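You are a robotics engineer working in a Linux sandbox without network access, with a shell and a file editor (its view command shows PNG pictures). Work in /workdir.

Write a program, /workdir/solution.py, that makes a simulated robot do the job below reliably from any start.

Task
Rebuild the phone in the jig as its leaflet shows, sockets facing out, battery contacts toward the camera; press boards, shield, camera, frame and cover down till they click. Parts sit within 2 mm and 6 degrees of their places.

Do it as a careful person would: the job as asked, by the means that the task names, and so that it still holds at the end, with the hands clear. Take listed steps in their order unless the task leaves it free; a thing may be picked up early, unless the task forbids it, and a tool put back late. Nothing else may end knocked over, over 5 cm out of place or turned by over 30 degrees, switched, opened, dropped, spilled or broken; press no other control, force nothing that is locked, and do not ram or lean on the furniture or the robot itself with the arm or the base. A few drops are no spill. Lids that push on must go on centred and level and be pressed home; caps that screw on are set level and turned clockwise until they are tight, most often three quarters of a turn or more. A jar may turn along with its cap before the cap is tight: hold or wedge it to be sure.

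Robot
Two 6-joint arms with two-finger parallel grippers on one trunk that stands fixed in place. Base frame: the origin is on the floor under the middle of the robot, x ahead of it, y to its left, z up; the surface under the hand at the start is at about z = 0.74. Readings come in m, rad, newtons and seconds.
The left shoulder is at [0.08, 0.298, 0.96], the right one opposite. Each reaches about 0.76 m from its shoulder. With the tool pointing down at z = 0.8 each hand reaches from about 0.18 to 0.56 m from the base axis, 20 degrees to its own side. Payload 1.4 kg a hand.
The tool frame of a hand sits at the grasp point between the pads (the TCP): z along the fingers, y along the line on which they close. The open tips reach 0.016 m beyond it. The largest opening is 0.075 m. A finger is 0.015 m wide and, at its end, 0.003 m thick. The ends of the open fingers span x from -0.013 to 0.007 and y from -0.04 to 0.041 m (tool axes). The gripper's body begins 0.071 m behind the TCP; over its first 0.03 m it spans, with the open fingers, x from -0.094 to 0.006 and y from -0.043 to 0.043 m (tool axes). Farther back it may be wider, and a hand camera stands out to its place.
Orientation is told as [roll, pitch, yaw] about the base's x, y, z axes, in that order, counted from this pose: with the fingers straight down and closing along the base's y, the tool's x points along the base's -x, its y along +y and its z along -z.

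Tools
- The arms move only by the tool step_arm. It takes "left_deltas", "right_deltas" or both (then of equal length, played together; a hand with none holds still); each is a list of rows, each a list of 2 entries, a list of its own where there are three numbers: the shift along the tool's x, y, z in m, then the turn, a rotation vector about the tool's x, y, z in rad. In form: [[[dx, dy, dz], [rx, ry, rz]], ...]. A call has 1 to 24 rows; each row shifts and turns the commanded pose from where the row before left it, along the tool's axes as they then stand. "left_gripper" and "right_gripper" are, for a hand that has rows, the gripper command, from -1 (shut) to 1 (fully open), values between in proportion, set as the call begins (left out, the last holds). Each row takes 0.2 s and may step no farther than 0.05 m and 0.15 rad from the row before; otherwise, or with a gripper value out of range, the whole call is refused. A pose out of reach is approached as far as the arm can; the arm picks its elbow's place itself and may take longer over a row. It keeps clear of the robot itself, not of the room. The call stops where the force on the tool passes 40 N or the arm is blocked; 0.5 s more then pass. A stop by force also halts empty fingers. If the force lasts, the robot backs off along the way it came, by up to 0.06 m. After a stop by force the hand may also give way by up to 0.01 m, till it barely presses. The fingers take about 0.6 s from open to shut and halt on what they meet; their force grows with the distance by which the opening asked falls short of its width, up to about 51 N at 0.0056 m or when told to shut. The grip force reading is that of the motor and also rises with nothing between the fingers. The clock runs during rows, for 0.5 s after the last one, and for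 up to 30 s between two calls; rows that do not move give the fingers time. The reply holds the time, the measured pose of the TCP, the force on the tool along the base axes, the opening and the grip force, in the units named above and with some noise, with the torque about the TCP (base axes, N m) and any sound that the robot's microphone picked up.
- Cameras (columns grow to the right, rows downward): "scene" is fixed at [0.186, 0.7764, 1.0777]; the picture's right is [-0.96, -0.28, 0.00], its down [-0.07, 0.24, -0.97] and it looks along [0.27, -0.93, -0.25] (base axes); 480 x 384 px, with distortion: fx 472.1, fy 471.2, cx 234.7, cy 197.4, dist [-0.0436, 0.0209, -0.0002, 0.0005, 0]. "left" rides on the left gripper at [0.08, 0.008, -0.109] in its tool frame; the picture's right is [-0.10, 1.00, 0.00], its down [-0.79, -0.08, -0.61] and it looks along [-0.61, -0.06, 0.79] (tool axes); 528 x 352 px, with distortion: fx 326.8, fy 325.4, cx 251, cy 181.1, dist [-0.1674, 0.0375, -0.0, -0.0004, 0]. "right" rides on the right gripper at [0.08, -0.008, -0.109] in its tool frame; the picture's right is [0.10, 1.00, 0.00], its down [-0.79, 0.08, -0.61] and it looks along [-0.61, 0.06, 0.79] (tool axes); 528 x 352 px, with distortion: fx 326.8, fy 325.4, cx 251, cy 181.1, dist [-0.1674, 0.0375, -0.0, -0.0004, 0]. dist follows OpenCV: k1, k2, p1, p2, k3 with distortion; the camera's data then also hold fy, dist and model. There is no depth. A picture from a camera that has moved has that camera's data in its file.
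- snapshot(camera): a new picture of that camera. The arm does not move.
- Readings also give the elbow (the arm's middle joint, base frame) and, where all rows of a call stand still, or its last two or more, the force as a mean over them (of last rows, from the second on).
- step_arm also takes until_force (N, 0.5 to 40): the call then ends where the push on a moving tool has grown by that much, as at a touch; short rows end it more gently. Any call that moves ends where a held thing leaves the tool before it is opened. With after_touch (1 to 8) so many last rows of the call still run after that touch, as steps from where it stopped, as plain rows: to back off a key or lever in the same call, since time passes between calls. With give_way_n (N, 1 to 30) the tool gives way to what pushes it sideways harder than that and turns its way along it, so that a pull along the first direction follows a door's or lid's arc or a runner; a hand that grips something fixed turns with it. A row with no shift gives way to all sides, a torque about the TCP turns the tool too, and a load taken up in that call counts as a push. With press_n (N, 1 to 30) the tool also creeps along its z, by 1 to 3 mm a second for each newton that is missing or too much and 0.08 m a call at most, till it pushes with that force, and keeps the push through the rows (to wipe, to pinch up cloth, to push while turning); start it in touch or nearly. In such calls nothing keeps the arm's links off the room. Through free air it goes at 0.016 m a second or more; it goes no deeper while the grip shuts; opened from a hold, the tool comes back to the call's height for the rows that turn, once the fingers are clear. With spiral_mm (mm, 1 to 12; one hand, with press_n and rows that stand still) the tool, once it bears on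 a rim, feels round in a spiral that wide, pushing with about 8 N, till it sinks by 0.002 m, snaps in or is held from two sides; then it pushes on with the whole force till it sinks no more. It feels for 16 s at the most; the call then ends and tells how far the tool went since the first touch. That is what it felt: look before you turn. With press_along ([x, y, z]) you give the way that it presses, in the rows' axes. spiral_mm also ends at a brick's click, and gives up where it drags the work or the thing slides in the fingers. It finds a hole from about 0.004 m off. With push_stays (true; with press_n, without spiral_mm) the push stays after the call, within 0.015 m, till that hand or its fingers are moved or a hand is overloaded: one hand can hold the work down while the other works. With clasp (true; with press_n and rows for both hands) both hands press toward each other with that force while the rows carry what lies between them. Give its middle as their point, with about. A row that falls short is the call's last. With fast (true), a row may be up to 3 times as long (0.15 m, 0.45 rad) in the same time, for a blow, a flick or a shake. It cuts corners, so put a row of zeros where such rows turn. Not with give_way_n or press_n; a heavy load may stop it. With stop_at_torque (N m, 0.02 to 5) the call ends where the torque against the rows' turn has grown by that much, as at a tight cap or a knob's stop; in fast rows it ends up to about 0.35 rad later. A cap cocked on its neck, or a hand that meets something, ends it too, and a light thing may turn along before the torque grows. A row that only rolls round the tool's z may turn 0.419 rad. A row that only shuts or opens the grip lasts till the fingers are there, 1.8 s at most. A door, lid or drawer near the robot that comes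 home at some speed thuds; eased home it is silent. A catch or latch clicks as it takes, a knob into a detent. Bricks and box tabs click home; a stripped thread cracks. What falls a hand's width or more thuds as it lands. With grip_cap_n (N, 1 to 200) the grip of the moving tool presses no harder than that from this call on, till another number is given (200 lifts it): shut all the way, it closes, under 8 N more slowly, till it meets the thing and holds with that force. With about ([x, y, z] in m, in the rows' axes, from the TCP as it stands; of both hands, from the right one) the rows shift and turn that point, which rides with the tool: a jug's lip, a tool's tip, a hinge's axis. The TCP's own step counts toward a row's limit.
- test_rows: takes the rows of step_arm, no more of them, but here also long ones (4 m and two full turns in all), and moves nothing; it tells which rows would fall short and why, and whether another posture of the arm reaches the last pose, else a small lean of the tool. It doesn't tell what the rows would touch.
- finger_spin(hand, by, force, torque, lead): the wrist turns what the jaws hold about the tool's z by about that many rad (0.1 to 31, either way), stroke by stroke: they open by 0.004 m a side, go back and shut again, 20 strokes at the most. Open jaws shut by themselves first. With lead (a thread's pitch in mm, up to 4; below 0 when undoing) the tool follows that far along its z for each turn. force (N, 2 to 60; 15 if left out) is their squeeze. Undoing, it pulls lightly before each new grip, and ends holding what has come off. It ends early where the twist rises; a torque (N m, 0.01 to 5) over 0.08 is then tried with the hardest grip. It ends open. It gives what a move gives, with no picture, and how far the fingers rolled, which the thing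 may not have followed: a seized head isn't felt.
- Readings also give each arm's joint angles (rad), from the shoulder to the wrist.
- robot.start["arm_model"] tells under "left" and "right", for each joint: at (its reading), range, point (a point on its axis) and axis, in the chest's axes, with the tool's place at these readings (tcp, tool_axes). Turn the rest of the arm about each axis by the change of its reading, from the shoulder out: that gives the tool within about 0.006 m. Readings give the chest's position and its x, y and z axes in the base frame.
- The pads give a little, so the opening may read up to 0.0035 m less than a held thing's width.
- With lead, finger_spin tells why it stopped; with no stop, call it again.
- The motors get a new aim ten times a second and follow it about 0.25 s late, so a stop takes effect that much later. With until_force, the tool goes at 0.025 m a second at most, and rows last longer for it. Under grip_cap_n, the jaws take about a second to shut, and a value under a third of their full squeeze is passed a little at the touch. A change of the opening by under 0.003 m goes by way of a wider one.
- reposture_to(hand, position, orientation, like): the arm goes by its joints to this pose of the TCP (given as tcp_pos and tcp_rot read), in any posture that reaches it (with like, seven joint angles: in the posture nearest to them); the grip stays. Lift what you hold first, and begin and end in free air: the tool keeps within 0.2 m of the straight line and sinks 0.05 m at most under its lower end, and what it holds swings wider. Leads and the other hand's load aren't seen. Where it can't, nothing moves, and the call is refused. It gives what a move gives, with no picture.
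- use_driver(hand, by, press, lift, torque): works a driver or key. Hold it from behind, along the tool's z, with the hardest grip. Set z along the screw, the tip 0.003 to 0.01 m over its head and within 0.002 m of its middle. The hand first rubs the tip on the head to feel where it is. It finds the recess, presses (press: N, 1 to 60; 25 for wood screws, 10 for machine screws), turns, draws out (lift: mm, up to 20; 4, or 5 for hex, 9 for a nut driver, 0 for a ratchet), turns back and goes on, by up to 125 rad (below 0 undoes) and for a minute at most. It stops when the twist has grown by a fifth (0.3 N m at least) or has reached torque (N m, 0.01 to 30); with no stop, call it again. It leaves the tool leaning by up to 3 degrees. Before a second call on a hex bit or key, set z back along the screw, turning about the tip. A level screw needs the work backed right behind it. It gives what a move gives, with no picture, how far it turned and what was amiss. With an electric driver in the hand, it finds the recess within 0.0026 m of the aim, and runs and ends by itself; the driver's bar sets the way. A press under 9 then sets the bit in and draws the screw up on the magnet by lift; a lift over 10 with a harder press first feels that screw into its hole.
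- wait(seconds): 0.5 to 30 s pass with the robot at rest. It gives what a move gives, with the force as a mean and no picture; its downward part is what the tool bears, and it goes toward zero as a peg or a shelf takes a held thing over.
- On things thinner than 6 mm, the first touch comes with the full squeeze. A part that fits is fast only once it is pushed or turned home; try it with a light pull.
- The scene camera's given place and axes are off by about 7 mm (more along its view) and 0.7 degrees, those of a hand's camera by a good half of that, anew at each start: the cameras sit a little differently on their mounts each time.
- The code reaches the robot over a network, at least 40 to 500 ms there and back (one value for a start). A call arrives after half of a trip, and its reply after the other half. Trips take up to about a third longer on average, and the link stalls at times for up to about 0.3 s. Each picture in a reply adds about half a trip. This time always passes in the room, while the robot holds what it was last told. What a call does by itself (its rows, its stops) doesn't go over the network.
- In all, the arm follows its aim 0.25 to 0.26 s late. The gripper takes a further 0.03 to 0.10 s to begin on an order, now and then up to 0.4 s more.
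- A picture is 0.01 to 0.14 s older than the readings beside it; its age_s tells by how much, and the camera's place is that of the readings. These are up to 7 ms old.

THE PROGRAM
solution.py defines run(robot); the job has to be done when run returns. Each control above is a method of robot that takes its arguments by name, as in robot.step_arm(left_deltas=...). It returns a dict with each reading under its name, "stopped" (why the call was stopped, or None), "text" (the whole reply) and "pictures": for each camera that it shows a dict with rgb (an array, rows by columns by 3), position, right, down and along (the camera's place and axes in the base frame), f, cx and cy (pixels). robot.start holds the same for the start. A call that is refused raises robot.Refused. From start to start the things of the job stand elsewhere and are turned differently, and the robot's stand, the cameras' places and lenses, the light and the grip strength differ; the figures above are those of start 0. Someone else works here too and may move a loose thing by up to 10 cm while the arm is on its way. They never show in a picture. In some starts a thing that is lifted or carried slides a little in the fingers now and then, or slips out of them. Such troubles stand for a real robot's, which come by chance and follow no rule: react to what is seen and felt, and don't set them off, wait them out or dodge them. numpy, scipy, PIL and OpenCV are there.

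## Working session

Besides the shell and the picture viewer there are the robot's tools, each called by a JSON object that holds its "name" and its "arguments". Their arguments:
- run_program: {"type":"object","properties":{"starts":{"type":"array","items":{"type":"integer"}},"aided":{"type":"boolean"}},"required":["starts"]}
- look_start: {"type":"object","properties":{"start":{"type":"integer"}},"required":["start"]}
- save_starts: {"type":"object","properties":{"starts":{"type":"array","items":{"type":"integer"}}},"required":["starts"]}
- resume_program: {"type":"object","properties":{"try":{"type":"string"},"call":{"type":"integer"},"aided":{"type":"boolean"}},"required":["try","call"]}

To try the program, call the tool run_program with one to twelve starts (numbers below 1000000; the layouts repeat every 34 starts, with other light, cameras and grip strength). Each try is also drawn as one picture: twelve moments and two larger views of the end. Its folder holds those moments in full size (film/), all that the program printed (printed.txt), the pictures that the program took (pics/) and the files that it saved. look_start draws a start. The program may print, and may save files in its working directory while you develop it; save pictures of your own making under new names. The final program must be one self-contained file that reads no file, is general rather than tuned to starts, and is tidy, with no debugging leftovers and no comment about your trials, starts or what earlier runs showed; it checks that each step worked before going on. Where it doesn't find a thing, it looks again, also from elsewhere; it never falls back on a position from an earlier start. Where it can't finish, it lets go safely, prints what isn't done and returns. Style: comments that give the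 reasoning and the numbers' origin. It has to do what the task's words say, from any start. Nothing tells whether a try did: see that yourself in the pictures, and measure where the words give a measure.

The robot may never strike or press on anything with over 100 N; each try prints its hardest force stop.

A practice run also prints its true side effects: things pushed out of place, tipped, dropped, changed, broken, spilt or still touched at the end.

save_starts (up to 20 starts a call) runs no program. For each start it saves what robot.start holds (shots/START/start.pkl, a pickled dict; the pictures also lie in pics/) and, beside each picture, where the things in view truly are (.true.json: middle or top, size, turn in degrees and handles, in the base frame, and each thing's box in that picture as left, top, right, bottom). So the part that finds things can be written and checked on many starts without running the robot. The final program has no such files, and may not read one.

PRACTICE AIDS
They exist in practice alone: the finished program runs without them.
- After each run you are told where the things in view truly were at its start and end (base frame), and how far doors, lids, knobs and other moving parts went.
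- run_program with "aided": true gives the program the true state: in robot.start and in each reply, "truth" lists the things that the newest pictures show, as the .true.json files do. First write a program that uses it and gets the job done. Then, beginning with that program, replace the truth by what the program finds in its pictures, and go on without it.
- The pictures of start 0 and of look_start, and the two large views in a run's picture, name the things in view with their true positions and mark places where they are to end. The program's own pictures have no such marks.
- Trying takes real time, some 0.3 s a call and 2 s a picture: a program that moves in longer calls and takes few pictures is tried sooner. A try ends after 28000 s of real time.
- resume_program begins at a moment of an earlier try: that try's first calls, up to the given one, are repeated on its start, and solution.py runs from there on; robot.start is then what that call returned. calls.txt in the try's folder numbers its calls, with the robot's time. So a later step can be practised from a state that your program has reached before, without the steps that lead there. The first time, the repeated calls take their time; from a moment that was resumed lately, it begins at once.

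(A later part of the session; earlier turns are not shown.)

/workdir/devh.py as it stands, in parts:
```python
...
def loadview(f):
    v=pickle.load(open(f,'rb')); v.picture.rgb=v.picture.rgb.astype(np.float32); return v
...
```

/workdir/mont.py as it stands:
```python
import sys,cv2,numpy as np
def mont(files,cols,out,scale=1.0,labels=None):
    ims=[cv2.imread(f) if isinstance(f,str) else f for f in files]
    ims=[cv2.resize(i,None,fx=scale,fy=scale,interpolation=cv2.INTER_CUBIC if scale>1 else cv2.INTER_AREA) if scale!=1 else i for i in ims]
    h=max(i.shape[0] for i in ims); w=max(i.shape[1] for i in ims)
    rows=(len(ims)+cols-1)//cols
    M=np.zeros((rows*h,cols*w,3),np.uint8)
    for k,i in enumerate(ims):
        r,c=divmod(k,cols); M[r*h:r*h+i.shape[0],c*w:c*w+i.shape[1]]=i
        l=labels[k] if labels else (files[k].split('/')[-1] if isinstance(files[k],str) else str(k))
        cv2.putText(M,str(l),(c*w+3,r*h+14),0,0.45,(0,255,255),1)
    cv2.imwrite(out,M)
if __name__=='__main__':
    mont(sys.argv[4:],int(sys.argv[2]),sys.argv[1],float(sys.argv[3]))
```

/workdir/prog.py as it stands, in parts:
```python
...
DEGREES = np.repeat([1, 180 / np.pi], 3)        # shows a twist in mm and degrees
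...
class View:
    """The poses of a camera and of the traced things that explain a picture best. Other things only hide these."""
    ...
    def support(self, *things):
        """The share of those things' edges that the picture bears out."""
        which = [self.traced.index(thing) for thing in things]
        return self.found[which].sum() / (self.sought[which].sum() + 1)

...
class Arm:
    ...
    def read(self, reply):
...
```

```bash
cd /workdir; cat zz2.py; grep -v '^$' runs/077_start218/printed.txt | sed -n '/^===== shield/,/^RECOVER\[189/p' | cut -c1-260 | head -90
```

```text
"""zz2.py mode hx hy scale cols RUN:look ..."""
import sys,glob
from devh import *
from mont import mont
mode,hx,hy,sc,cols=sys.argv[1:6]
ims=[]
for a in sys.argv[6:]:
    run,k,*name=a.split(':')
    ims.append(zoom(loadview(sorted(glob.glob(f'runs/*{run}/z/{int(k):03d}.pkl'))[-1]),name[0] if name else None,(int(hx),int(hy)),float(sc),mode))
mont(ims,int(cols),'v/m.png',1,sys.argv[6:])
===== shield
.ck 48 t=73.0 real=109
pick[48] shield left 0 45
 look[50] l 0.1s lag0.4 q0.81 d [-0.5 -0.6 -1.2  0.2 -0.2 -0.1] whi0.82 shi0.71 fin0.76
 gain shie 0.09
  creep[56] (6.0 5.2 22.6) (-0.1 1.5 6.8) (-3.3 -0.4 -1.7) (-1.9 -0.5 -1.4) (-1.8 -0.2 -1.3) (-0.9 0.4 -0.6) rot [-0.1 -0.4 -0.1]
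 look[57] l 0.2s lag0.1 q0.59 d [ 0.4  0.7  0.8  0.  -0.1  0.3] whi0.67 shi0.43 buz0.67 cam0.45 fin0.77
 gain shie 0.06
  creep[62] (-1.3 1.1 7.4) (-1.4 -0.1 3.2) (1.8 -0.2 1.9) (1.8 -0.6 1.3) (1.2 -0.4 0.2) (0.7 -0.3 -0.2) rot [-0.7 -0.6 -0.7]
 look[63] l 0.2s lag0.6 q0.62 d [ 0.2 -0.4  0.4  0.   0.  -0.1] whi0.70 shi0.35 buz0.68 cam0.44 fin0.77
 gain shie 0.08
 look[65] l 0.4s lag0.4 q0.62 d [-0.2 -0.1 -0.3  0.   0.   0. ] whi0.69 shi0.13 buz0.70 cam0.48 fin0.79
  lift[69] F0.5 (0.4 0.4 1.2|-2.5) (1.7 0.1 5.5|-2.0) (4.1 -1.2 12.9|-3.5) (1.9 -0.3 30.5|-1.3)
picked[69] tip [2.5 0.5 0.7] rot [-0.5 -1.  -0.8] 19.5
.ck 69 t=95.0 real=135
 look[71] l 0.4s lag0.4 q0.70 d [-0.3 -0.2  0.6 -0.1 -0.  -0. ] jig0.65 cha0.71 fin0.76 shi0.35
.look[71]  edge [-1.4  3.9 52.6  0.2 -1.2  1.7] F [ 1.  -0.2  0.3] tips [ 2.5 -0.6  0.6] 19.5
  creep[76] (-0.9 2.2 8.9) (0.5 1.7 5.0) (-1.3 -1.4 -2.1) (-1.4 -1.7 -3.5) (0.7 -0.3 -1.9) rot [-0.5  0.2 -0.1]
 look[77] l 0.4s lag0.3 q0.61 d [ 0.8  0.3 -0.6 -0.  -0.1  0.1] jig0.61 cha0.61 fin0.75 shi0.30
.look[77]  edge [ 0.2  1.   7.4 -0.3 -0.5  0.7] F [ 3.2 -3.   0.6] tips [ 2.5 -0.9  0.5] 19.5
  creep[78] (0.2 0.8 2.8) (0.3 0.0 1.4) rot [-0.5 -0.4  0.4]
 look[79] l 0.4s lag0.7 q0.62 d [-0.3  0.3  0.3  0.1  0.   0. ] jig0.59 cha0.63 fin0.72 shi0.38
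.look[79]  edge [-0.1 -0.2  6.5 -0.4 -0.7  0.7] F [ 1.9 -0.1  0.5] tips [ 2.6 -1.   0.5] 19.5
  creep[81] (-0.1 -0.4 3.1) (1.4 1.9 3.9) (-0.4 0.2 0.1) rot [-0.2 -0.5  0.1]
 look[82] l 0.4s lag0.2 q0.66 d [ 0.1 -0.1  0.3  0.   0.   0.1] jig0.58 cha0.68 fin0.72 shi0.30
.look[82]  edge [-0.2  0.3  3.5 -0.2 -0.5  0.2] F [ 0.8 -1.1  0.3] tips [ 2.6 -1.1  0.5] 19.5
hover[82]  edge [-0.2  0.3  3.5 -0.2 -0.5  0.2] F [ 0.8 -1.1  0.3] tips [ 2.6 -1.1  0.5] 19.5
  lift[88] F0.9 (0.2 -0.4 2.4|-0.5) (0.2 -0.4 4.0|-1.6) (2.7 -2.2 15.4|-2.1) (1.6 -1.5 29.4|-1.6)
 look[90] l 0.4s lag0.5 q0.75 d [ 0.3 -0.   1.1 -0.1 -0.1 -0.1] jig0.45 cha0.76 shi0.84 fin0.80
 gain shie 0.49
 look[92] l 0.4s lag0.8 q0.63 d [-0.   0.1  0.5  0.1 -0.1  0.1] jig0.52 cha0.65 shi0.84 fin0.85
 gain shie 0.29
 gain shie 0.49
 gain shie 0.29
  weigh -9.1 [-0.2  1.   0.  -0.2 -0.8  1.1]
  weigh 51.9 [ 3.   0.1  1.3  0.2  2.  -2.1]
  weigh 18.3 [ 1.2  0.6  1.   0.3 -3.3 -7.9]
  weigh 51.7 [ 3.1  0.2  1.3  0.2  1.8 -2.3]
  weigh 6.5 [ 1.   0.7  1.   4.1 -3.1 -1. ]
  weigh 49.6 [ 3.2  0.3  1.2  0.3  1.9 -2.2]
  weigh 7.6 [ 0.5  1.7  1.2  5.6  1.5 -0.6]
  weigh 23.2 [ 0.6  1.1  0.8  0.5  2.8 -0.8]
  weigh 22.6 [0.3 0.9 0.9 0.8 3.9 0.5]
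  weigh 18.5 [-3.8  1.1  1.   0.4  2.  -1.8]
  weigh 19.5 [-0.8  0.7  1.1  0.4  5.2  2.8]
  weigh 19.5 [-4.1  0.4  1.5  0.3  3.4  0.5]
  weigh 10.3 [ 0.2  0.4  0.9 -1.9  3.7  0.4]
  weigh 13.5 [-3.8  0.   1.7  0.2  1.7 -1.3]
  weigh 4.4 [ 0.6 -0.6  0.9 -5.4  1.3 -1.3]
  weigh 13.8 [ 0.6 -1.3  2.3 -0.1  3.1 -0.1]
  weigh 4.5 [ 1.2 -0.3  1.  -1.9 -2.9 -3. ]
  weigh 48.7 [ 2.9 -0.1  1.4  0.1  1.8 -2.3]
INSPECT[92] shield [ 3.   0.1  1.3  0.2  2.  -2.1] sd [0.2 0.2 0.1 0.4 0.5 0.7] False 0
   TRUTH[92] shield xy [3.  0.4] yaw -2.0 tilt 2 [0.771, 0.774] chassis [0.573, -0.052, 0.767] -90.0
pick[92] shield right 0 40
 sight[95] right jig True (array([589., -50., 764.]), -88.6)
 look[97] r 0.3s lag0.4 q0.71 d [-2.4 -2.9  0.6  0.4 -0.   0.3] jig0.60 cha0.71 shi0.83 fin0.73
 gain shie 0.59
  creep[100] (0.2 -0.6 7.1) (-0.3 0.5 3.1) (-0.2 0.5 1.2) rot [0.2 0.4 0.1]
 look[101] r 0.3s lag0.3 q0.69 d [ 0.4 -0.3 -0.6 -0.1  0.1  0. ] jig0.32 cha0.72 shi0.84 fin0.62
 gain shie 0.56
  creep[111] (0.1 0.9 7.6) (1.4 -1.0 1.3) (1.3 -0.9 1.1) (1.3 -0.7 1.3) (1.1 -0.7 1.0) (1.2 -0.7 1.3) (1.1 -0.2 1.3) (-1.2 3.3 1.6) (-1.3 3.3 1.7) (-0.8 3.3 1.4) (-0.5 3.3 1.7) rot [0.8 0.5 0.1]
 look[112] r 0.3s lag0.8 q0.68 d [ 0.3  0.7  0.2  0.1 -0.   0.1] jig0.47 cha0.70 shi0.47 fin0.64
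 gain shie 0.52
  creep[122] (-1.2 3.8 1.9) (-0.9 3.8 1.7) (-1.6 3.2 1.1) (-1.6 3.4 1.7) (-0.9 3.5 1.5) (-1.0 3.3 1.4) (-1.0 3.0 1.4) (-0.9 2.1 1.2) (-0.2 1.3 1.1) (-0.4 0.9 1.1) (-0.4 1.0 1.0) rot [ 0.4  0.1 -0.1]
 look[123] r 0.3s lag0.3 q0.67 d [ 1.7 -0.   0.9  0.  -0.1 -0. ] jig0.39 cha0.69 shi0.49 fin0.62
 gain shie 0.53
  creep[133] (-0.3 2.8 1.9) (-0.3 2.5 1.4) (-0.2 2.5 2.0) (-0.2 2.3 1.9) (0.1 1.3 1.7) (0.2 1.0 1.5) (0.1 0.9 1.5) (-0.0 0.8 1.3) (0.1 0.5 1.4) (-0.1 0.5 1.6) (-0.1 0.5 1.7) rot [-0.1  0.1 -0.1]
 look[134] r 0.3s lag0.3 q0.67 d [ 1.3 -0.5  0.2 -0.  -0.2 -0. ] jig0.41 cha0.69 shi0.53 fin0.60
 gain shie 0.54
  creep[144] (0.4 1.5 1.7) (0.4 1.6 1.6) (0.6 1.4 1.3) (0.1 1.2 1.3) (0.3 0.5 0.7) (0.3 1.0 1.2) (0.3 1.1 1.2) (0.2 1.0 1.3) (0.4 0.9 0.9) (0.2 1.0 1.2) (0.3 1.0 1.2) rot [ 0.3  0.  -0.1]
 look[145] r 0.3s lag0.2 q0.67 d [ 1.1 -0.2  0.6 -0.  -0.1 -0. ] jig0.42 cha0.69 shi0.55 fin0.61
 gain shie 0.52
  creep[155] (0.3 1.5 1.6) (0.4 1.0 1.2) (0.0 0.9 1.4) (0.1 1.1 1.3) (0.4 0.4 1.7) (0.5 0.0 1.1) (0.2 -0.1 1.2) (0.3 0.2 1.2) (0.1 0.1 1.2) (0.2 0.3 1.2) (0.1 0.4 1.0) rot [ 0.1  0.1 -0. ]
 look[156] r 0.3s lag0.5 q0.68 d [ 1.  -0.4  1.   0.  -0.2 -0. ] jig0.41 cha0.70 shi0.57 fin0.61
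 gain shie 0.52
  creep[166] (0.3 0.8 1.6) (0.2 0.8 1.7) (0.1 0.7 1.7) (0.1 0.7 1.5) (0.2 -0.2 0.9) (-0.3 0.1 1.2) (-0.1 0.3 1.2) (-0.2 0.4 1.4) (-0.1 0.5 1.5) (-0.1 0.6 1.4) (-0.0 0.0 1.1) rot [0.2 0.2 0.1]
 look[167] r 0.3s lag0.7 q0.68 d [ 1.2 -0.4  1.   0.  -0.2 -0.1] jig0.43 cha0.70 shi0.55 fin0.61
 gain shie 0.50
  creep[177] (0.2 0.6 1.6) (0.1 1.0 1.9) (0.1 0.9 1.6) (0.5 0.3 1.4) (0.4 0.4 1.5) (0.3 0.6 1.7) (0.0 0.4 1.5) (0.1 0.6 1.6) (-0.1 0.3 1.4) (0.0 0.5 1.3) (-0.2 0.7 1.4) rot [0.6 0.3 0.3]
 look[178] r 0.3s lag0.3 q0.67 d [ 0.6 -0.4  0.8  0.  -0.1 -0.1] jig0.41 cha0.69 shi0.58 fin0.59
 gain shie 0.47
  creep[188] (-0.1 0.3 1.4) (0.3 -0.3 0.9) (0.1 0.1 1.2) (0.1 0.1 1.2) (-0.1 0.1 1.2) (-0.3 0.2 1.5) (-0.2 0.2 1.3) (-0.3 -0.3 1.0) (-0.2 -0.2 1.0) (-0.1 0.0 1.1) (-0.2 0.1 1.1) rot [0.4 0.3 0.2]
 look[189] r 0.3s lag0.5 q0.68 d [ 0.8 -0.2  1.   0.1 -0.1 -0. ] jig0.43 cha0.70 shi0.58 fin0.61
 gain shie 0.47
the fingers do not come to rest at the shield
RECOVER[189] 24.1
```

```bash
cd /workdir; python3 zz2.py pd 200 140 1 2 077_start199:5:white 077_start199:8:white 077_start199:19:white 077_start199:24:white 2>&1 | tail -3
```

```text
(no output)
```

View /workdir/v/m.png

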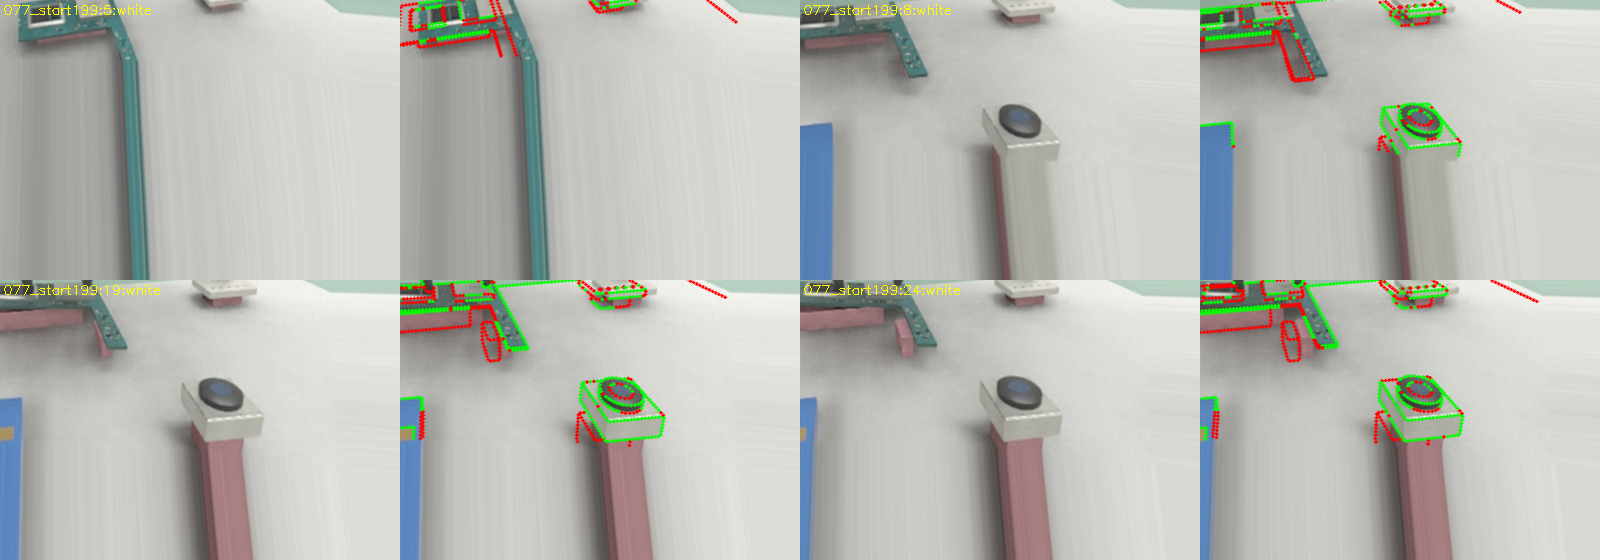

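```bash
cd /workdir; cat > x2.py <<'E'
import glob,re,numpy as np,collections
D=collections.defaultdict(list)
for f in sorted(glob.glob('runs/0[67]*/printed.txt')):
    L=open(f).read().split('\n'); name=None; cur=None
    for l in L:
        m=re.match(r'pick\[\d+\] (.*) (left|right) (-?\d+) (\d+)',l)
        if m: name=m.group(1); head=int(m.group(3))
        m=re.match(r'picked\[(\d+)\] tip \[(.*?)\] rot \[(.*?)\]',l)
        if m and name and head==0:
            cur=dict(f=f[5:17],n=m.group(1),tip=np.array(m.group(2).split(),float),rot=np.array(m.group(3).split(),float),hov=None,truth=None); D[name].append(cur)
        m=re.match(r'hover\[\d+\]\s+edge \[(.*?)\] F .* tips \[(.*?)\]',l)
        if m and cur and cur['hov'] is None: cur['hov']=np.array(m.group(1).split(),float); cur['tips']=np.array(m.group(2).split(),float)
        m=re.match(r'\s+TRUTH\[\d+\] (.*) xy \[(.*?)\] yaw (\S+) tilt (\S+)',l)
        if m and cur and m.group(1)==name and cur['truth'] is None: cur['truth']=(np.array(m.group(2).split(),float),m.group(3),m.group(4))
for k,v in D.items():
    t=np.array([c['tip'] for c in v]); r=np.array([c['rot'] for c in v])
    print(k,len(v),'x mean %.2f sd %.2f'%(t[:,0].mean(),t[:,0].std()),'|x|>0.6:',np.sum(abs(t[:,0])>0.6),'rot sd',r.std(0).round(1),'med|rot|',np.median(abs(r),0))
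for c in D['shield']:
    if c['hov'] is not None and c['truth'] and (abs(c['tip'][0])>0.4 or abs(c['truth'][0]).max()>1.1 or int(c['truth'][2])>1): print(c['f'],c['n'],c['tip'],c['rot'],'hov',c['hov'],c['tips'],c['truth'])
E
python3 x2.py
```

```text
logic board 83 x mean -0.03 sd 0.09 |x|>0.6: 0 rot sd [0.7 0.4 0.4] med|rot| [0.6 0.2 0.2]
shield 58 x mean -0.07 sd 0.47 |x|>0.6: 3 rot sd [1.2 1.1 1.2] med|rot| [0.4 0.5 1. ]
buzzer 42 x mean -0.04 sd 0.12 |x|>0.6: 0 rot sd [1.2 0.7 0.2] med|rot| [0.3 0.2 0.1]
camera 46 x mean 0.01 sd 0.09 |x|>0.6: 0 rot sd [0.5 0.3 0.5] med|rot| [0.55 0.2  0.35]
earphone socket 36 x mean -0.02 sd 0.10 |x|>0.6: 0 rot sd [1.6 1.5 0.6] med|rot| [0.3 0.2 0.2]
port board 29 x mean -0.07 sd 0.06 |x|>0.6: 0 rot sd [0.5 0.3 0.5] med|rot| [0.4 0.4 0.3]
speaker 28 x mean -0.02 sd 0.05 |x|>0.6: 0 rot sd [0.6 0.2 0.3] med|rot| [0.65 0.3  0.2 ]
frame 40 x mean -0.07 sd 0.07 |x|>0.6: 0 rot sd [0.4 0.5 0.4] med|rot| [0.3 0.4 0.4]
cover 24 x mean 0.00 sd 0.07 |x|>0.6: 0 rot sd [0.3 0.5 0.4] med|rot| [0.2 0.5 0.4]
battery 19 x mean -0.01 sd 0.05 |x|>0.6: 0 rot sd [0.3 0.2 0.4] med|rot| [0.2 0.2 0.2]
060_start100 63 [-0.2 -0.5  0.3] [ 0.3 -0.5  1.6] hov [-0.  -0.6  2.3 -0.3  1.   0.5] [-0.2 -0.4  0.3] (array([ -5. , -13.6]), '1.0', '5')
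060_start103 94 [-0.2 -2.6  0.2] [ 0.4  0.5 -1.5] hov [ 0.4  0.3  4.4 -0.  -0.1  0. ] [-0.2 -2.8  0.1] (array([-1. , -4.6]), '7.0', '6')
060_start105 81 [-0.1 -1.9  0.8] [-0.8  0.1 -1.1] hov [ 0.6 -0.2  3.2 -0.3  0.1 -0.2] [-0.2 -2.1  0.9] (array([-10. ,  -4.6]), '3.0', '2')
060_start106 65 [0.3 0.9 0.3] [-0.2 -0.4 -1. ] hov [-0.4  0.   5.8 -0.2  0.1 -0. ] [0.1 0.6 0.3] (array([-12. ,  -3.6]), '0.0', '3')
068_start3/p 77 [-0.6 -0.8 -0.6] [ 0.5 -1.1 -0. ] hov [ 0.5 -0.1  1.2  0.1  0.2 -0.3] [-0.1 -1.4 -0.5] (array([-1. ,  0.4]), '1.0', '0')
068_start38/ 183 [0.3 0.3 0.1] [0.2 0.1 0.5] hov [-0.1  0.1  1.7 -0.5  0.2  0. ] [ 0.   0.6 -0.2] (array([-3. , -0.6]), '0.0', '5')
069_start149 67 [-0.5  0.3  0.4] [ 0.4 -0.3  0.1] hov [-0.3 -0.3  1.9 -0.3  1.5  0.8] [-0.  -0.3 -0.1] (array([-1. , -0.6]), '2.0', '0')
075_start182 78 [-0.1 -2.  -0.2] [-0.3  1.2 -1.1] hov [-0.1 -0.1  2.7  0.2 -1.1 -0.5] [-0.1 -2.1 -0.3] (array([-4. ,  0.4]), '-1.0', '5')
075_start190 70 [-0.1 -1.1 -0.1] [-0.2 -0.6  1.5] hov [0.4 0.2 3.6 0.1 0.4 0.3] [-0.1 -1.2 -0.1] (array([-1. ,  2.4]), '1.0', '7')
077_start196 69 [0.5 1.  0.2] [ 0.1 -0.  -0. ] hov [ 0.2 -0.   2.  -0.2 -0.4 -0. ] [0.  0.7 0.1] (array([-1. , -0.6]), '-1.0', '0')
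077_start218 69 [2.5 0.5 0.7] [-0.5 -1.  -0.8] hov [-0.2  0.3  3.5 -0.2 -0.5  0.2] [ 2.6 -1.1  0.5] (array([3. , 0.4]), '-2.0', '2')
```

```bash
cd /workdir; cat > x3.py <<'E'
import glob,re,numpy as np,collections
Q=collections.defaultdict(list)
for f in sorted(glob.glob('runs/07*/printed.txt')):
    L=open(f).read().split('\n'); k=None
    for l in L:
        if l.startswith('pick['): k=0
        if l.startswith('picked') or l.startswith('RECOVER'): k=None
        m=re.match(r' look\[(\d+)\] . (\S+)s lag\S+ q(\S+) d \[(.*?)\] (...)(\S+)',l)
        if m and k is not None:
            d=np.array(m.group(4).split(),float)
            Q[m.group(5),min(k,2)].append((float(m.group(3)),float(m.group(6)),np.linalg.norm(d[:3]),f[5:17],m.group(1))); k+=1
for k,v in sorted(Q.items()):
    a=np.array([x[:3] for x in v]); print(k,len(v),'q',np.percentile(a[:,0],[1,5,20,50]).round(2),'base',np.percentile(a[:,1],[1,5,20,50]).round(2),'d',np.percentile(a[:,2],[50,90,99]).round(1))
    if k[1]==0: print('   ',[(x[0],x[1],round(x[2],1),x[3],x[4]) for x in sorted(v)[:8]])
E
python3 x3.py
```

```text
('gre', 0) 34 q [0.58 0.6  0.65 0.74] base [0.35 0.35 0.45 0.55] d [3.  4.6 6.1]
    [(0.58, 0.59, np.float64(0.3), '075_start177', '680'), (0.59, 0.35, np.float64(1.1), '075_start182', '631'), (0.6, 0.4, np.float64(4.1), '075_start177', '547'), (0.61, 0.35, np.float64(4.3), '075_start185', '603'), (0.61, 0.36, np.float64(1.1), '075_start190', '722'), (0.64, 0.35, np.float64(0.4), '075_start182', '500'), (0.64, 0.39, np.float64(3.3), '075_start177', '764'), (0.65, 0.45, np.float64(1.6), '075_start178', '501')]
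('gre', 1) 34 q [0.6  0.65 0.73 0.76] base [0.46 0.51 0.58 0.64] d [1.1 1.6 1.8]
('gre', 2) 73 q [0.38 0.52 0.69 0.77] base [0.38 0.47 0.59 0.65] d [0.3 0.6 1.4]
('jig', 0) 9 q [0.57 0.58 0.65 0.7 ] base [0.3  0.37 0.52 0.56] d [1.5 4.  4.7]
    [(0.57, 0.68, np.float64(0.5), '075_start187', '198'), (0.59, 0.28, np.float64(3.5), '077_start218', '432'), (0.69, 0.51, np.float64(0.3), '077_start218', '444'), (0.69, 0.52, np.float64(1.1), '075_start182', '154'), (0.7, 0.64, np.float64(0.6), '075_start182', '137'), (0.71, 0.56, np.float64(3.6), '077_start218', '284'), (0.71, 0.6, np.float64(3.8), '077_start218', '97'), (0.73, 0.58, np.float64(1.5), '077_start218', '364')]
('jig', 1) 9 q [0.55 0.57 0.65 0.69] base [0.32 0.32 0.36 0.47] d [0.6 1.7 2.2]
('jig', 2) 37 q [0.52 0.6  0.67 0.68] base [0.33 0.34 0.37 0.41] d [1.  1.7 2.3]
('whi', 0) 120 q [0.47 0.64 0.72 0.8 ] base [0.48 0.64 0.71 0.82] d [1.  4.8 9.2]
    [(0.27, 0.28, np.float64(0.7), '077_start199', '44'), (0.44, 0.46, np.float64(9.0), '077_start199', '5'), (0.59, 0.61, np.float64(5.3), '077_start184', '9'), (0.6, 0.64, np.float64(0.2), '075_start184', '125'), (0.61, 0.57, np.float64(1.0), '075_start178', '423'), (0.61, 0.61, np.float64(5.0), '075_start184', '14'), (0.64, 0.65, np.float64(0.7), '075_start184', '71'), (0.67, 0.63, np.float64(0.7), '075_start182', '437')]
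('whi', 1) 120 q [0.42 0.53 0.62 0.72] base [0.32 0.53 0.63 0.7 ] d [0.7 1.2 2.2]
('whi', 2) 279 q [0.43 0.51 0.59 0.69] base [0.26 0.47 0.58 0.68] d [0.4 0.7 1.3]
```

```bash
cd /workdir; grep -v '^$' runs/077_start196/printed.txt | sed -n '/^===== earphone/,$p' | grep -v 'weigh\|gain\|creep' | cut -c1-230 | head -90
```

```text
===== earphone socket
.ck 251 t=308.3 real=396
pick[251] earphone socket left 0 50
 look[253] l 0.2s lag1.0 q0.90 d [-0.5 -0.2 -0.4 -0.1 -0.  -0.1] whi0.88 ear0.78 por0.91 spe0.95 fin0.81
 look[263] l 0.2s lag1.4 q0.63 d [ 0.5  0.2  0.6 -0.1  0.   0.1] whi0.63 ear0.50 por0.53 spe0.73 fin0.81
 look[267] l 0.2s lag1.2 q0.57 d [-0.1 -0.4 -0.2 -0.   0.  -0. ] whi0.61 ear0.49 por0.44 spe0.58 fin0.79
 look[269] l 0.3s lag1.1 q0.58 d [ 0.1 -0.2 -0.3 -0.   0.  -0. ] whi0.60 ear0.50 por0.48 spe0.61 fin0.80
no good hold of the earphone socket
RECOVER[270] 16.8
   TRUTH[270] earphone socket xy [-227.4  -92.4] yaw 7.0 tilt 0 [0.754, 0.759] chassis [0.573, -0.002, 0.767] -90.0
  lift[273] F1.0 (1.6 -0.1 2.2|-2.3) (5.3 -0.9 10.5|-3.5) (6.7 -1.0 31.1|-3.8)
pick[273] earphone socket left 0 50
 look[275] l 0.1s lag1.3 q0.91 d [-0.1  0.4  0.2 -0.  -0.   0.1] whi0.90 ear0.75 por0.92 spe0.96 fin0.84
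 look[281] l 0.2s lag1.3 q0.65 d [ 0.2 -0.1  0.2  0.1  0.  -0.2] whi0.64 ear0.53 por0.57 spe0.84 fin0.83
 look[288] l 0.2s lag0.8 q0.57 d [-0.1  0.1 -0.1 -0.  -0.1  0. ] whi0.60 ear0.47 por0.42 spe0.62 fin0.82
 look[290] l 0.2s lag1.2 q0.58 d [-0.1 -0.  -0.2 -0.   0.   0. ] whi0.60 ear0.48 por0.48 spe0.63 fin0.80
  lift[293] F0.8 (0.8 0.8 1.5|-3.0) (4.6 -0.2 10.0|-2.6) (5.1 -0.4 30.5|-2.6)
picked[293] tip [0.1 0.1 2.1] rot [-1.3 -0.4 -0.1] 7.8
.ck 293 t=354.7 real=442
TAMP[293]
   TRUTH[293] buzzer xy [-0.1  0.3] yaw 2.0 tilt 7 [0.767, 0.773] chassis [0.573, -0.002, 0.767] -90.0
 look[295] l 0.3s lag1.1 q0.64 d [ 0.1  0.2 -0.1  0.   0.  -0. ] jig0.65 cha0.63 fin0.75 ear0.52
.look[295]  edge [-3.   3.  51.9  0.4 -0.6 -0.2] F [-5.1  4.   0.2] tips [0.2 0.1 2.1] 7.8
 look[300] l 0.4s lag1.2 q0.69 d [-0.5  0.3  0.  -0.   0.  -0. ] jig0.85 cha0.68 fin0.74 ear0.63
.look[300]  edge [ 0.3 -0.2  8.8 -0.4 -0.1  0.2] F [-3.   2.1  1.8] tips [0.2 0.2 2.1] 7.8
 look[304] l 0.3s lag1.2 q0.65 d [-0.3  0.  -2.   0.1  0.2 -0. ] jig0.76 cha0.64 fin0.79 ear0.50
.look[304]  edge [-0.2 -0.7  2.3 -0.6  0.   0.3] F [-5.2  2.   0.4] tips [0.2 0.2 2. ] 7.8
hover[304]  edge [-0.2 -0.7  2.3 -0.6  0.   0.3] F [-5.2  2.   0.4] tips [0.2 0.2 2. ] 7.8
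 look[313] l 0.4s lag1.3 q0.63 d [-0.3  0.   0.1  0.  -0.2 -0.1] jig0.74 cha0.62 fin0.80 ear0.53
.look[313]  edge [ 0.3  0.1  0.5 -0.6  0.1  0.3] F [-1.9  2.   1.1] tips [0.2 0.2 2. ] 7.8
  steer[313] (-0.2 -0.7 2.3|-1.9 -5.2 0.4) (-0.1 -0.7 2.2|-2.6 -4.3 1.2) (0.9 1.3 2.2|1.6 1.7 1.2) (0.8 0.7 1.7|-0.2 0.3 1.8) (0.5 0.1 1.0|0.4 0.8 1.1) (0.5 0.1 1.0|-0.3 -1.0 -0.3) (0.4 0.1 0.4|-1.6 -2.3 1.5) (0.5 0.1 0.4|-2.0 -1.
.push[314] [0 0] 1.5 edge [ 0.4  0.7 -0.8 -0.3  0.1  0.2] F [ 1.9 -1.   3. ] tips [0.2 0.2 2. ] 7.8
.push[315] [0 0] 3 edge [ 0.   0.1 -1.6 -0.4  0.2  0.2] F [-2.   2.2  3.7] tips [0.2 0.2 2. ] 7.8
.push[316] [0 0] 4.5 edge [ 0.2 -0.1 -2.5 -0.4  0.5  0.4] F [-1.1 -0.4  5.9] tips [0.2 0.2 2. ] 7.8
  relax[317] F5.9 (1.8 0.1 2.4|1.0)
  lift[321] F5.9 (1.8 0.1 2.4|1.0) (2.2 0.1 3.9|-1.7) (1.1 0.4 5.0|-2.7) (3.8 -1.6 18.0|-0.6) (1.8 0.2 30.9|-1.8)
TAMPED[321]
 look[323] l 0.4s lag1.2 q0.74 d [-0.4  0.2 -0.8  0.  -0.  -0.1] jig0.88 cha0.72 buz0.64 fin0.77 ear0.46
 look[330] l 0.4s lag1.6 q0.73 d [-0.1  0.  -0.1 -0.  -0.1  0.1] jig0.57 cha0.74 buz0.88 fin0.71 ear0.53
INSPECT[330] buzzer [-0.4 -0.6 -0.1  0.5 -0.1  0. ] sd [0.2 0.3 0.1 0.9 0.9 2. ] False 0
   TRUTH[330] buzzer xy [-0.1  0.3] yaw 1.0 tilt 0 [0.767, 0.772] chassis [0.573, -0.002, 0.767] -90.0
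The buzzer lies 0.7 mm and 0.5 degrees off its place.
 look[332] l 0.3s lag1.2 q0.68 d [-0.6  0.5 -0.8 -0.   0.   0. ] jig0.57 cha0.68 fin0.68 ear0.46
.look[332]  edge [-6.7 -2.2 31.6 -1.3  0.9  0.1] F [ 4.9 -3.  -1.4] tips [0.2 0.4 1.9] 7.6
 look[341] l 0.5s lag1.3 q0.66 d [-0.1 -0.2 -0.3 -0.   0.1  0. ] jig0.44 cha0.67 fin0.74 ear0.58
.look[341]  edge [ 0.4 -1.1 10.5 -0.2 -0.6  0.2] F [-1.8  1.2  0.5] tips [0.2 0.4 1.9] 7.6
 look[350] l 0.5s lag1.4 q0.63 d [ 0.3 -0.9  0.  -0.2 -0.1 -0.1] jig0.46 cha0.64 fin0.78 ear0.48
.look[350]  edge [ 1.3  0.3  3.6  0.  -0.6 -0. ] F [-1.1  0.4 -0.3] tips [0.2 0.4 1.9] 7.6
 look[353] l 0.5s lag1.1 q0.64 d [-0.4 -0.2 -0.3 -0.   0.  -0. ] jig0.49 cha0.64 fin0.78 ear0.53
.look[353]  edge [ 0.8  0.2  3.5 -0.  -0.2 -0.3] F [ 0.2 -0.3  0.3] tips [0.2 0.3 1.9] 7.6
hover[353]  edge [ 0.8  0.2  3.5 -0.  -0.2 -0.3] F [ 0.2 -0.3  0.3] tips [0.2 0.3 1.9] 7.6
 look[361] l 0.5s lag1.2 q0.64 d [ 0.  -0.1  0.4 -0.   0.1  0.1] jig0.59 cha0.64 fin0.78 ear0.49
.look[361]  edge [ 0.  -0.3  2.3 -0.2  0.  -0.2] F [-2.9  2.6  0.8] tips [0.2 0.3 1.9] 7.6
  steer[361] (0.8 0.2 3.5|0.3 0.2 0.3) (0.9 -0.0 3.0|0.7 0.7 1.1) (0.5 0.2 2.9|0.0 -1.8 2.4) (0.3 0.1 3.2|0.4 -1.2 0.2) (0.3 -0.2 2.3|-2.0 -1.8 1.1) (0.1 -0.4 1.8|-2.5 -4.0 0.5) (-0.1 -0.3 1.9|-2.5 -3.0 0.8)
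 look[367] l 0.5s lag1.0 q0.63 d [-0.2  0.1 -0.2 -0.  -0.  -0. ] jig0.58 cha0.63 fin0.76 ear0.44
.look[367]  edge [ 0.4  0.7  2.3 -0.1 -0.2  0. ] F [-0.2 -0.9  1.7] tips [0.2 0.3 1.9] 7.6
  steer[367] (0.0 -0.3 2.3|-2.5 -2.9 0.8) (0.4 -0.2 2.5|2.0 1.3 1.3) (0.2 -0.2 2.1|-2.4 -3.3 1.3) (0.5 -0.2 2.0|-1.2 -3.5 2.1) (0.5 0.6 1.9|-3.8 -5.6 3.4) (0.6 0.7 2.4|0.9 -0.2 1.7)
 look[378] l 0.6s lag1.4 q0.63 d [-0.  -0.6  0.5 -0.  -0.   0. ] jig0.60 cha0.64 fin0.78 ear0.46
.look[378]  edge [ 0.9  0.9  2.2  0.2 -0.3  0.2] F [ 0.1 -0.2  4.2] tips [0.3 0.2 1.9] 7.6
  steer[378] (0.4 0.7 2.3|0.9 -0.2 1.7) (0.4 0.6 1.9|-0.5 -0.3 2.4) (0.1 0.9 1.8|0.7 -0.2 3.6) (0.2 0.9 1.6|-2.7 -3.7 3.2) (0.3 0.9 1.7|0.2 0.1 3.1) (0.4 0.9 1.6|1.1 -0.4 3.1) (0.4 0.9 1.7|-0.2 -0.3 2.6) (0.4 0.9 1.7|0.0 -0.3 3.9)
 look[384] l 1.0s lag1.3 q0.63 d [-0.1 -0.5  0.1 -0.1 -0.1 -0.1] jig0.58 cha0.64 fin0.79 ear0.57
.look[384]  edge [ 1.   0.7  3.3 -6.6 -0.1 -0.1] F [-0.5  0.1  1.9] tips [0.2 0.3 0.8] 7.6
  steer[384] (0.9 0.9 2.2|0.2 0.1 4.2) (0.8 1.0 2.3|-0.1 -0.8 2.7) (0.6 0.9 2.1|-2.3 -3.8 2.3) (0.6 0.9 2.2|0.0 -0.3 2.4) (0.4 0.8 2.0|-1.4 -3.1 2.3) (0.5 0.8 2.2|-0.1 -0.5 1.9)
 look[392] l 0.5s lag1.3 q0.60 d [ 0.2 -0.   0.3 -0.  -0.1  0. ] jig0.64 cha0.59 fin0.71 ear0.66
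.look[392]  edge [-0.4  1.2  3.3 -4.6  1.2  0.8] F [ 1.  -0.4  2.4] tips [0.2 0.  0.8] 7.6
  steer[392] (1.0 0.7 3.3|-0.1 -0.5 1.9) (0.4 1.4 3.4|0.9 1.3 4.2) (0.4 1.1 3.2|-1.9 -2.4 4.2) (0.3 0.6 3.3|1.6 0.2 3.1) (0.2 0.5 3.1|0.3 -0.1 3.1) (-0.2 0.7 3.2|1.5 1.9 2.9) (0.1 0.6 3.0|0.4 1.0 2.4)
 look[398] l 1.1s lag1.2 q0.59 d [ 0.7  0.8  0.2  0.1 -0.   0. ] jig0.64 cha0.58 fin0.75 ear0.46
.look[398]  edge [-0.3  1.4  2.1  2.6  1.5  1.5] F [ 0.2 -0.8  3.4] tips [0.3 0.2 1.9] 7.6
  steer[398] (-0.4 1.2 3.3|0.4 1.0 2.4) (-1.3 2.1 3.6|2.5 3.6 3.1) (0.3 1.1 3.1|-1.5 -1.4 2.8) (0.4 1.2 3.6|1.5 2.5 3.0) (0.4 0.9 3.2|0.1 1.1 3.0) (0.6 0.8 3.2|0.8 0.2 3.4)
 look[409] l 0.6s lag1.4 q0.59 d [ 0.2  0.3  0.2  0.1 -0.2  0.2] jig0.64 cha0.58 fin0.73 ear0.48
.look[409]  edge [-0.2  1.3  2.   3.1  1.6  1.5] F [ 3.4 -1.7  5.4] tips [0.3 0.1 1.9] 7.6
  steer[409] (-0.3 1.4 2.1|0.8 0.2 3.4) (-0.2 1.2 1.8|-2.5 -2.7 3.9) (0.2 1.3 2.1|1.2 1.8 4.3) (-0.3 1.3 1.9|-1.2 -2.7 3.8) (-0.0 1.3 2.0|1.3 -0.1 3.2) (0.1 1.4 1.9|1.6 2.7 4.3) (0.1 1.5 1.9|1.8 3.1 3.7) (-0.0 1.4 1.9|2.0 2.7 3.5)
 look[415] l 0.5s lag1.3 q0.58 d [ 1.   1.2  0.1  0.1 -0.1  0.3] jig0.64 cha0.57 fin0.75 ear0.51
.look[415]  edge [0.  1.1 2.  3.1 1.6 1. ] F [ 1.2 -0.9  3.9] tips [0.3 0.1 1.9] 7.6
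  steer[415] (-0.2 1.3 2.0|1.6 3.4 5.4) (0.0 1.0 1.9|-0.7 -0.6 2.9) (0.0 1.1 2.0|1.2 1.3 3.4) (0.6 0.7 2.0|0.7 0.2 3.8) (0.6 0.7 2.1|1.0 1.2 4.0) (1.2 0.4 2.0|0.9 1.2 3.9)
 look[421] l 0.5s lag1.1 q0.59 d [ 0.7  1.   0.3  0.  -0.1  0.1] jig0.65 cha0.58 fin0.76 ear0.52
.look[421]  edge [0.1 0.9 1.9 2.6 1.3 0.5] F [ 1.6 -0.3  2.8] tips [0.3 0.  1.9] 7.6
  steer[421] (0.0 1.1 2.0|0.9 1.2 3.9) (0.5 0.9 1.8|-0.4 1.5 2.8) (1.3 0.4 2.0|-0.5 0.7 3.0) (0.7 0.9 2.1|3.8 4.9 3.0) (1.1 0.4 1.6|0.4 2.0 3.3) (0.8 0.4 1.7|0.3 1.6 2.8)
 look[431] l 0.6s lag1.3 q0.61 d [ 0.2 -0.2  0.3  0.1 -0.  -0. ] jig0.62 cha0.61 fin0.76 ear0.49
.look[431]  edge [ 0.1 -0.4  1.9  1.6  0.6  0.1] F [ 1.9 -0.9  3.4] tips [ 0.3 -0.   1.9] 7.6
  steer[431] (0.1 0.9 1.9|0.3 1.6 2.8) (0.8 -0.6 1.4|-0.5 0.2 3.5) (-0.2 -0.2 1.7|0.0 0.0 3.5) (-0.4 -0.2 1.7|0.2 0.5 4.6) (-0.2 -0.4 1.6|0.6 1.5 3.6) (-0.5 -0.2 1.8|0.9 1.1 5.0) (-0.4 -0.1 1.9|1.1 1.7 3.5) (-0.3 -0.3 1.8|0.9 1.9 
 look[437] l 0.6s lag1.2 q0.62 d [ 0.1 -0.1  0.8  0.  -0.1  0.1] jig0.65 cha0.62 fin0.78 ear0.49
.look[437]  edge [ 0.2 -0.5  2.   1.5  0.1  0.4] F [-2.8  1.7  6.8] tips [ 0.3 -0.1  1.9] 7.6
  steer[437] (0.1 -0.4 1.9|0.9 1.9 3.4) (0.2 -0.5 1.9|0.4 0.5 2.9) (0.3 -0.6 1.7|0.2 1.0 3.5) (-0.0 -0.2 2.0|1.9 3.1 3.4) (0.0 -0.4 1.6|0.4 -0.1 4.9) (-0.1 -0.3 1.3|-1.6 -2.8 6.8)
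 look[443] l 0.5s lag1.0 q0.62 d [ 0.3  0.1  0.2  0.  -0.1  0.1] jig0.63 cha0.62 fin0.76 ear0.49
.look[443]  edge [ 0.3 -0.2  2.   1.5 -0.3  0.1] F [-0.2  0.3  3.7] tips [ 0.3 -0.1  1.9] 7.6
  steer[443] (0.2 -0.5 2.0|-1.6 -2.8 6.8) (0.3 -0.5 2.2|-0.8 -0.6 4.6) (0.3 -0.5 2.2|-0.5 -0.9 5.3) (0.4 -0.4 2.3|1.2 1.2 5.0) (0.2 -0.1 2.1|-0.6 -1.9 8.2) (0.2 -0.2 2.2|-0.3 -0.2 3.7)
 look[449] l 0.7s lag1.1 q0.62 d [ 0.2  0.1  0.8 -0.  -0.1  0. ] jig0.63 cha0.62 fin0.76 ear0.49
.look[449]  edge [ 0.5  0.3  2.   1.4 -0.6 -0. ] F [-1.9 -0.3  5.4] tips [ 0.3 -0.2  1.9] 7.6
  steer[449] (0.3 -0.2 2.0|-0.3 -0.2 3.7) (0.3 -0.0 1.8|0.5 -0.5 3.9) (0.1 0.1 1.7|0.0 -1.1 4.4) (0.3 0.2 1.6|-0.2 -1.5 4.6) (0.3 0.1 1.6|-0.9 -2.1 4.5) (0.3 0.2 1.5|0.3 -1.9 5.4)
```

```bash
cd /workdir; cat > x4.py <<'E'
from devh import *
v=loadview('runs/077_start199/z/005.pkl')
import time
things=[copy.copy(t) for t in v.traced]
for t,p,r in zip(things,v.first_poses,v.roots[1:]): t.pose=p; t.spread=r@r.T
sp=v.roots[0]@v.roots[0].T; print(np.sqrt(np.diag(sp))*DEGREES, v.unknowns[0], v.support(*v.traced))
rnd=np.random.default_rng(0)
for i in range(9):
    g=None if i==0 else 1.3*rnd.standard_normal(v.unknowns.shape)
    if i>4: g[1:]=0
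    w=View(v.picture,v.first_camera,v.pivot[:3,3],sp,things,(),g)
    print(i,'merit %.0f q %.2f all %.2f'%(w.merit,w.support(*things[:-1]),w.support(*things)),(w.roots[0]@w.unknowns[0]*DEGREES).round(1))
E
python3 x4.py; grep -v '^$' runs/075_start182/printed.txt | sed -n '/^===== shield/,/^INSPECT/p' | grep 'hover\|lift\|relax\|pick' | cut -c1-200;  grep -v '^$' runs/075_start190/printed.txt | sed -n '/^===== shield/,/^INSPECT/p' | grep 'hover\|lift\|relax\|pick' | cut -c1-200
```

```text
[8.09 6.83 5.5  1.04 0.88 0.96] [-0.7  -0.68  1.34  0.27 -0.02  1.05] 0.5507830906770138
0 merit 97 q 0.34 all 0.48 [-3.7 -1.6 -1.6  1.7  0.5 -0.4]
1 merit 139 q 0.44 all 0.55 [-7.8  4.2 -1.4  2.   0.7 -0. ]
2 merit 81 q 0.30 all 0.45 [-2.4 -4.6 -0.4  1.1  0.6 -0.9]
3 merit 81 q 0.30 all 0.45 [-2.4 -4.6 -0.4  1.1  0.6 -0.9]
4 merit 133 q 0.42 all 0.54 [-8.3  3.7  0.1  1.4  0.9 -0.5]
5 merit 11 q 0.08 all 0.32 [ 2.1  4.5  1.2 -0.3 -0.4  0.6]
6 merit 22 q 0.09 all 0.35 [ 3.3  3.7  7.6 -0.  -0.5  0.2]
7 merit 66 q 0.26 all 0.42 [-0.3 -7.3 -0.9  1.4  0.6 -0.7]
8 merit 24 q 0.08 all 0.37 [11.8  3.3  5.8  0.8  0.2 -1. ]
pick[56] shield right 0 40
  lift[78] F2.0 (1.3 1.2 1.5|-0.8) (0.1 0.1 2.6|-2.2) (2.2 2.4 11.1|-3.7) (5.5 5.6 35.5|-1.9)
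picked[78] tip [-0.1 -2.  -0.2] rot [-0.3  1.2 -1.1] 19.9
hover[92]  edge [-0.1 -0.1  2.7  0.2 -1.1 -0.5] F [-1.4 -1.5  0.2] tips [-0.1 -2.1 -0.3] 19.9
  lift[98] F0.2 (0.3 0.1 2.3|-1.6) (0.4 -0.2 3.6|-1.7) (3.1 1.5 14.2|-1.2) (4.6 2.2 34.2|-1.7)
pick[52] shield right 0 40
  lift[70] F2.3 (0.6 -0.5 0.6|0.0) (0.7 -0.8 3.4|-2.3) (3.3 0.6 10.9|-1.7) (2.6 0.0 29.5|-1.3)
picked[70] tip [-0.1 -1.1 -0.1] rot [-0.2 -0.6  1.5] 19.8
hover[81]  edge [0.4 0.2 3.6 0.1 0.4 0.3] F [-4.8 -2.   1.1] tips [-0.1 -1.2 -0.1] 19.8
  lift[86] F0.3 (-0.9 -0.0 0.3|-1.5) (2.7 1.3 8.3|-1.7) (2.5 1.4 25.7|-0.9)
```

```bash
cd /workdir; python3 zz2.py pdr 45 38 5 1 077_start196:353:ear 077_start196:378:ear 077_start196:443:ear 2>&1 | tail -3; grep -v '^$' runs/077_start196/printed.txt | sed -n '/look\[449/,$p' | grep  'TRUTH\|^\.look\|INSPECT\|pick\|ear.* not' | cut -c1-200 | head -30; sed -n '/^def chassis_shape/,/^def /p;/^def earphone_shape/,/^def /p' src/b_shapes.py
```

```text
.look[449]  edge [ 0.5  0.3  2.   1.4 -0.6 -0. ] F [-1.9 -0.3  5.4] tips [ 0.3 -0.2  1.9] 7.6
.look[455]  edge [ 0.5  0.6  2.   1.3 -1.  -0.3] F [-3.   1.2  6. ] tips [ 0.3 -0.2  1.9] 7.6
.look[461]  edge [ 0.3  0.8  2.   1.5 -0.9 -0.4] F [ 1.1 -1.3  4.8] tips [ 0.3 -0.3  1.9] 7.6
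.look[467]  edge [ 0.3  0.8  1.9  1.7 -1.  -0.4] F [-1.  -0.6  5.6] tips [ 0.3 -0.3  1.9] 7.6
the earphone socket does not go in
   TRUTH[467] earphone socket xy [0.6 2.6] yaw -1.0 tilt 2 [0.769, 0.774] chassis [0.573, -0.002, 0.767] -90.0
.look[479]  edge [-2.9  0.3 44.   0.1 -0.7  0.6] F [-2.5  1.3 -0.7] tips [ 0.3 -0.1  1.9] 7.6
.look[485]  edge [ 0.9  1.9 11.  -0.1 -1.2 -0.9] F [-0.3  1.   2. ] tips [ 0.2 -0.1  1.9] 7.6
.look[492]  edge [ 1.1 -0.7  3.2 -0.5 -1.  -1. ] F [-2.8  1.7  0.5] tips [ 0.2 -0.2  1.9] 7.6
.look[497]  edge [-0.9  0.3  3.5 -0.2 -0.7 -0.4] F [-0.7  1.7  0.8] tips [ 0.2 -0.3  1.9] 7.6
.look[503]  edge [ 0.1  0.1  2.3  0.1 -1.  -0.3] F [-2.2  1.9  1.5] tips [ 0.2 -0.4  1.9] 7.6
.look[509]  edge [ 0.7  0.6  2.2  0.2 -1.  -0.3] F [-4.3  3.2  1.8] tips [ 0.2 -0.4  1.9] 7.6
def chassis_shape():
    gold, bed, rib, rib_side = (160, 128, 70), (62, 62, 52), (43, 43, 39), (26, 26, 23)
    pockets = [(span(6, 8.65, -17.5, 46.5), 0), (span(7.5, 7.5, 0, 46.2), 0), (span(7.1, 7.1, 17.2, 46.85), 7.1),
               (span(13.5, 7.85, -10.4, -48.05), 0), (span(10, 7.85, 14.05, -48.05), 0), (span(21, 24.05, -4.45, -15.6), 0)]
    bevelled = [(3.1, 0, 0.85), (3.6, 0, 0.85), (4.9, 0, 0.1)]
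    return [block(span(27.4, 57.5), 0, 3.1, (39, 38, 35), rib_side, 6.6),
            *wall(span(27.4, 57.5), 6.6, [(3.1, 0, 1.3), (4.2, 0, 1.3), (5.1, 0.9, 1.3)], rib, rib_side),
            *(piece for limits, radius in pockets for piece in wall(limits, radius, bevelled, rib, rib_side)),
            block((-24.7, 24.7, 10.9, 35.6), 3.1, 5, bed, DARK), block((18.6, 24.7, -19.1, 10.9), 3.1, 5, bed, DARK),
            patch(span(20.15, 23.2, -4.45, -15.6), 3.11, (135, 137, 135)),
            patch(span(15.6, 12.6, -4.4, -15.1), 3.14, (160, 162, 160), 1.5),
            patch(span(1.9, 1.05, -17.5, 46.5), 3.14, gold), patch(span(2.45, 1.05, 0, 46.2), 3.14, gold),
            patch(span(4.9, 1.05, -10.4, -48.05), 3.14, gold), patch(span(3.5, 1.05, 14.05, -48.05), 3.14, gold)]


def white_board_shape():
def earphone_shape():
    return [block(span(4.4, 6.9), 0, 4.7, (50, 82, 126), (34, 51, 75)), patch(span(3.45, 1.65, -0.45, -3.3), 4.7, (125, 105, 60, 1))]


def camera_shape():
```

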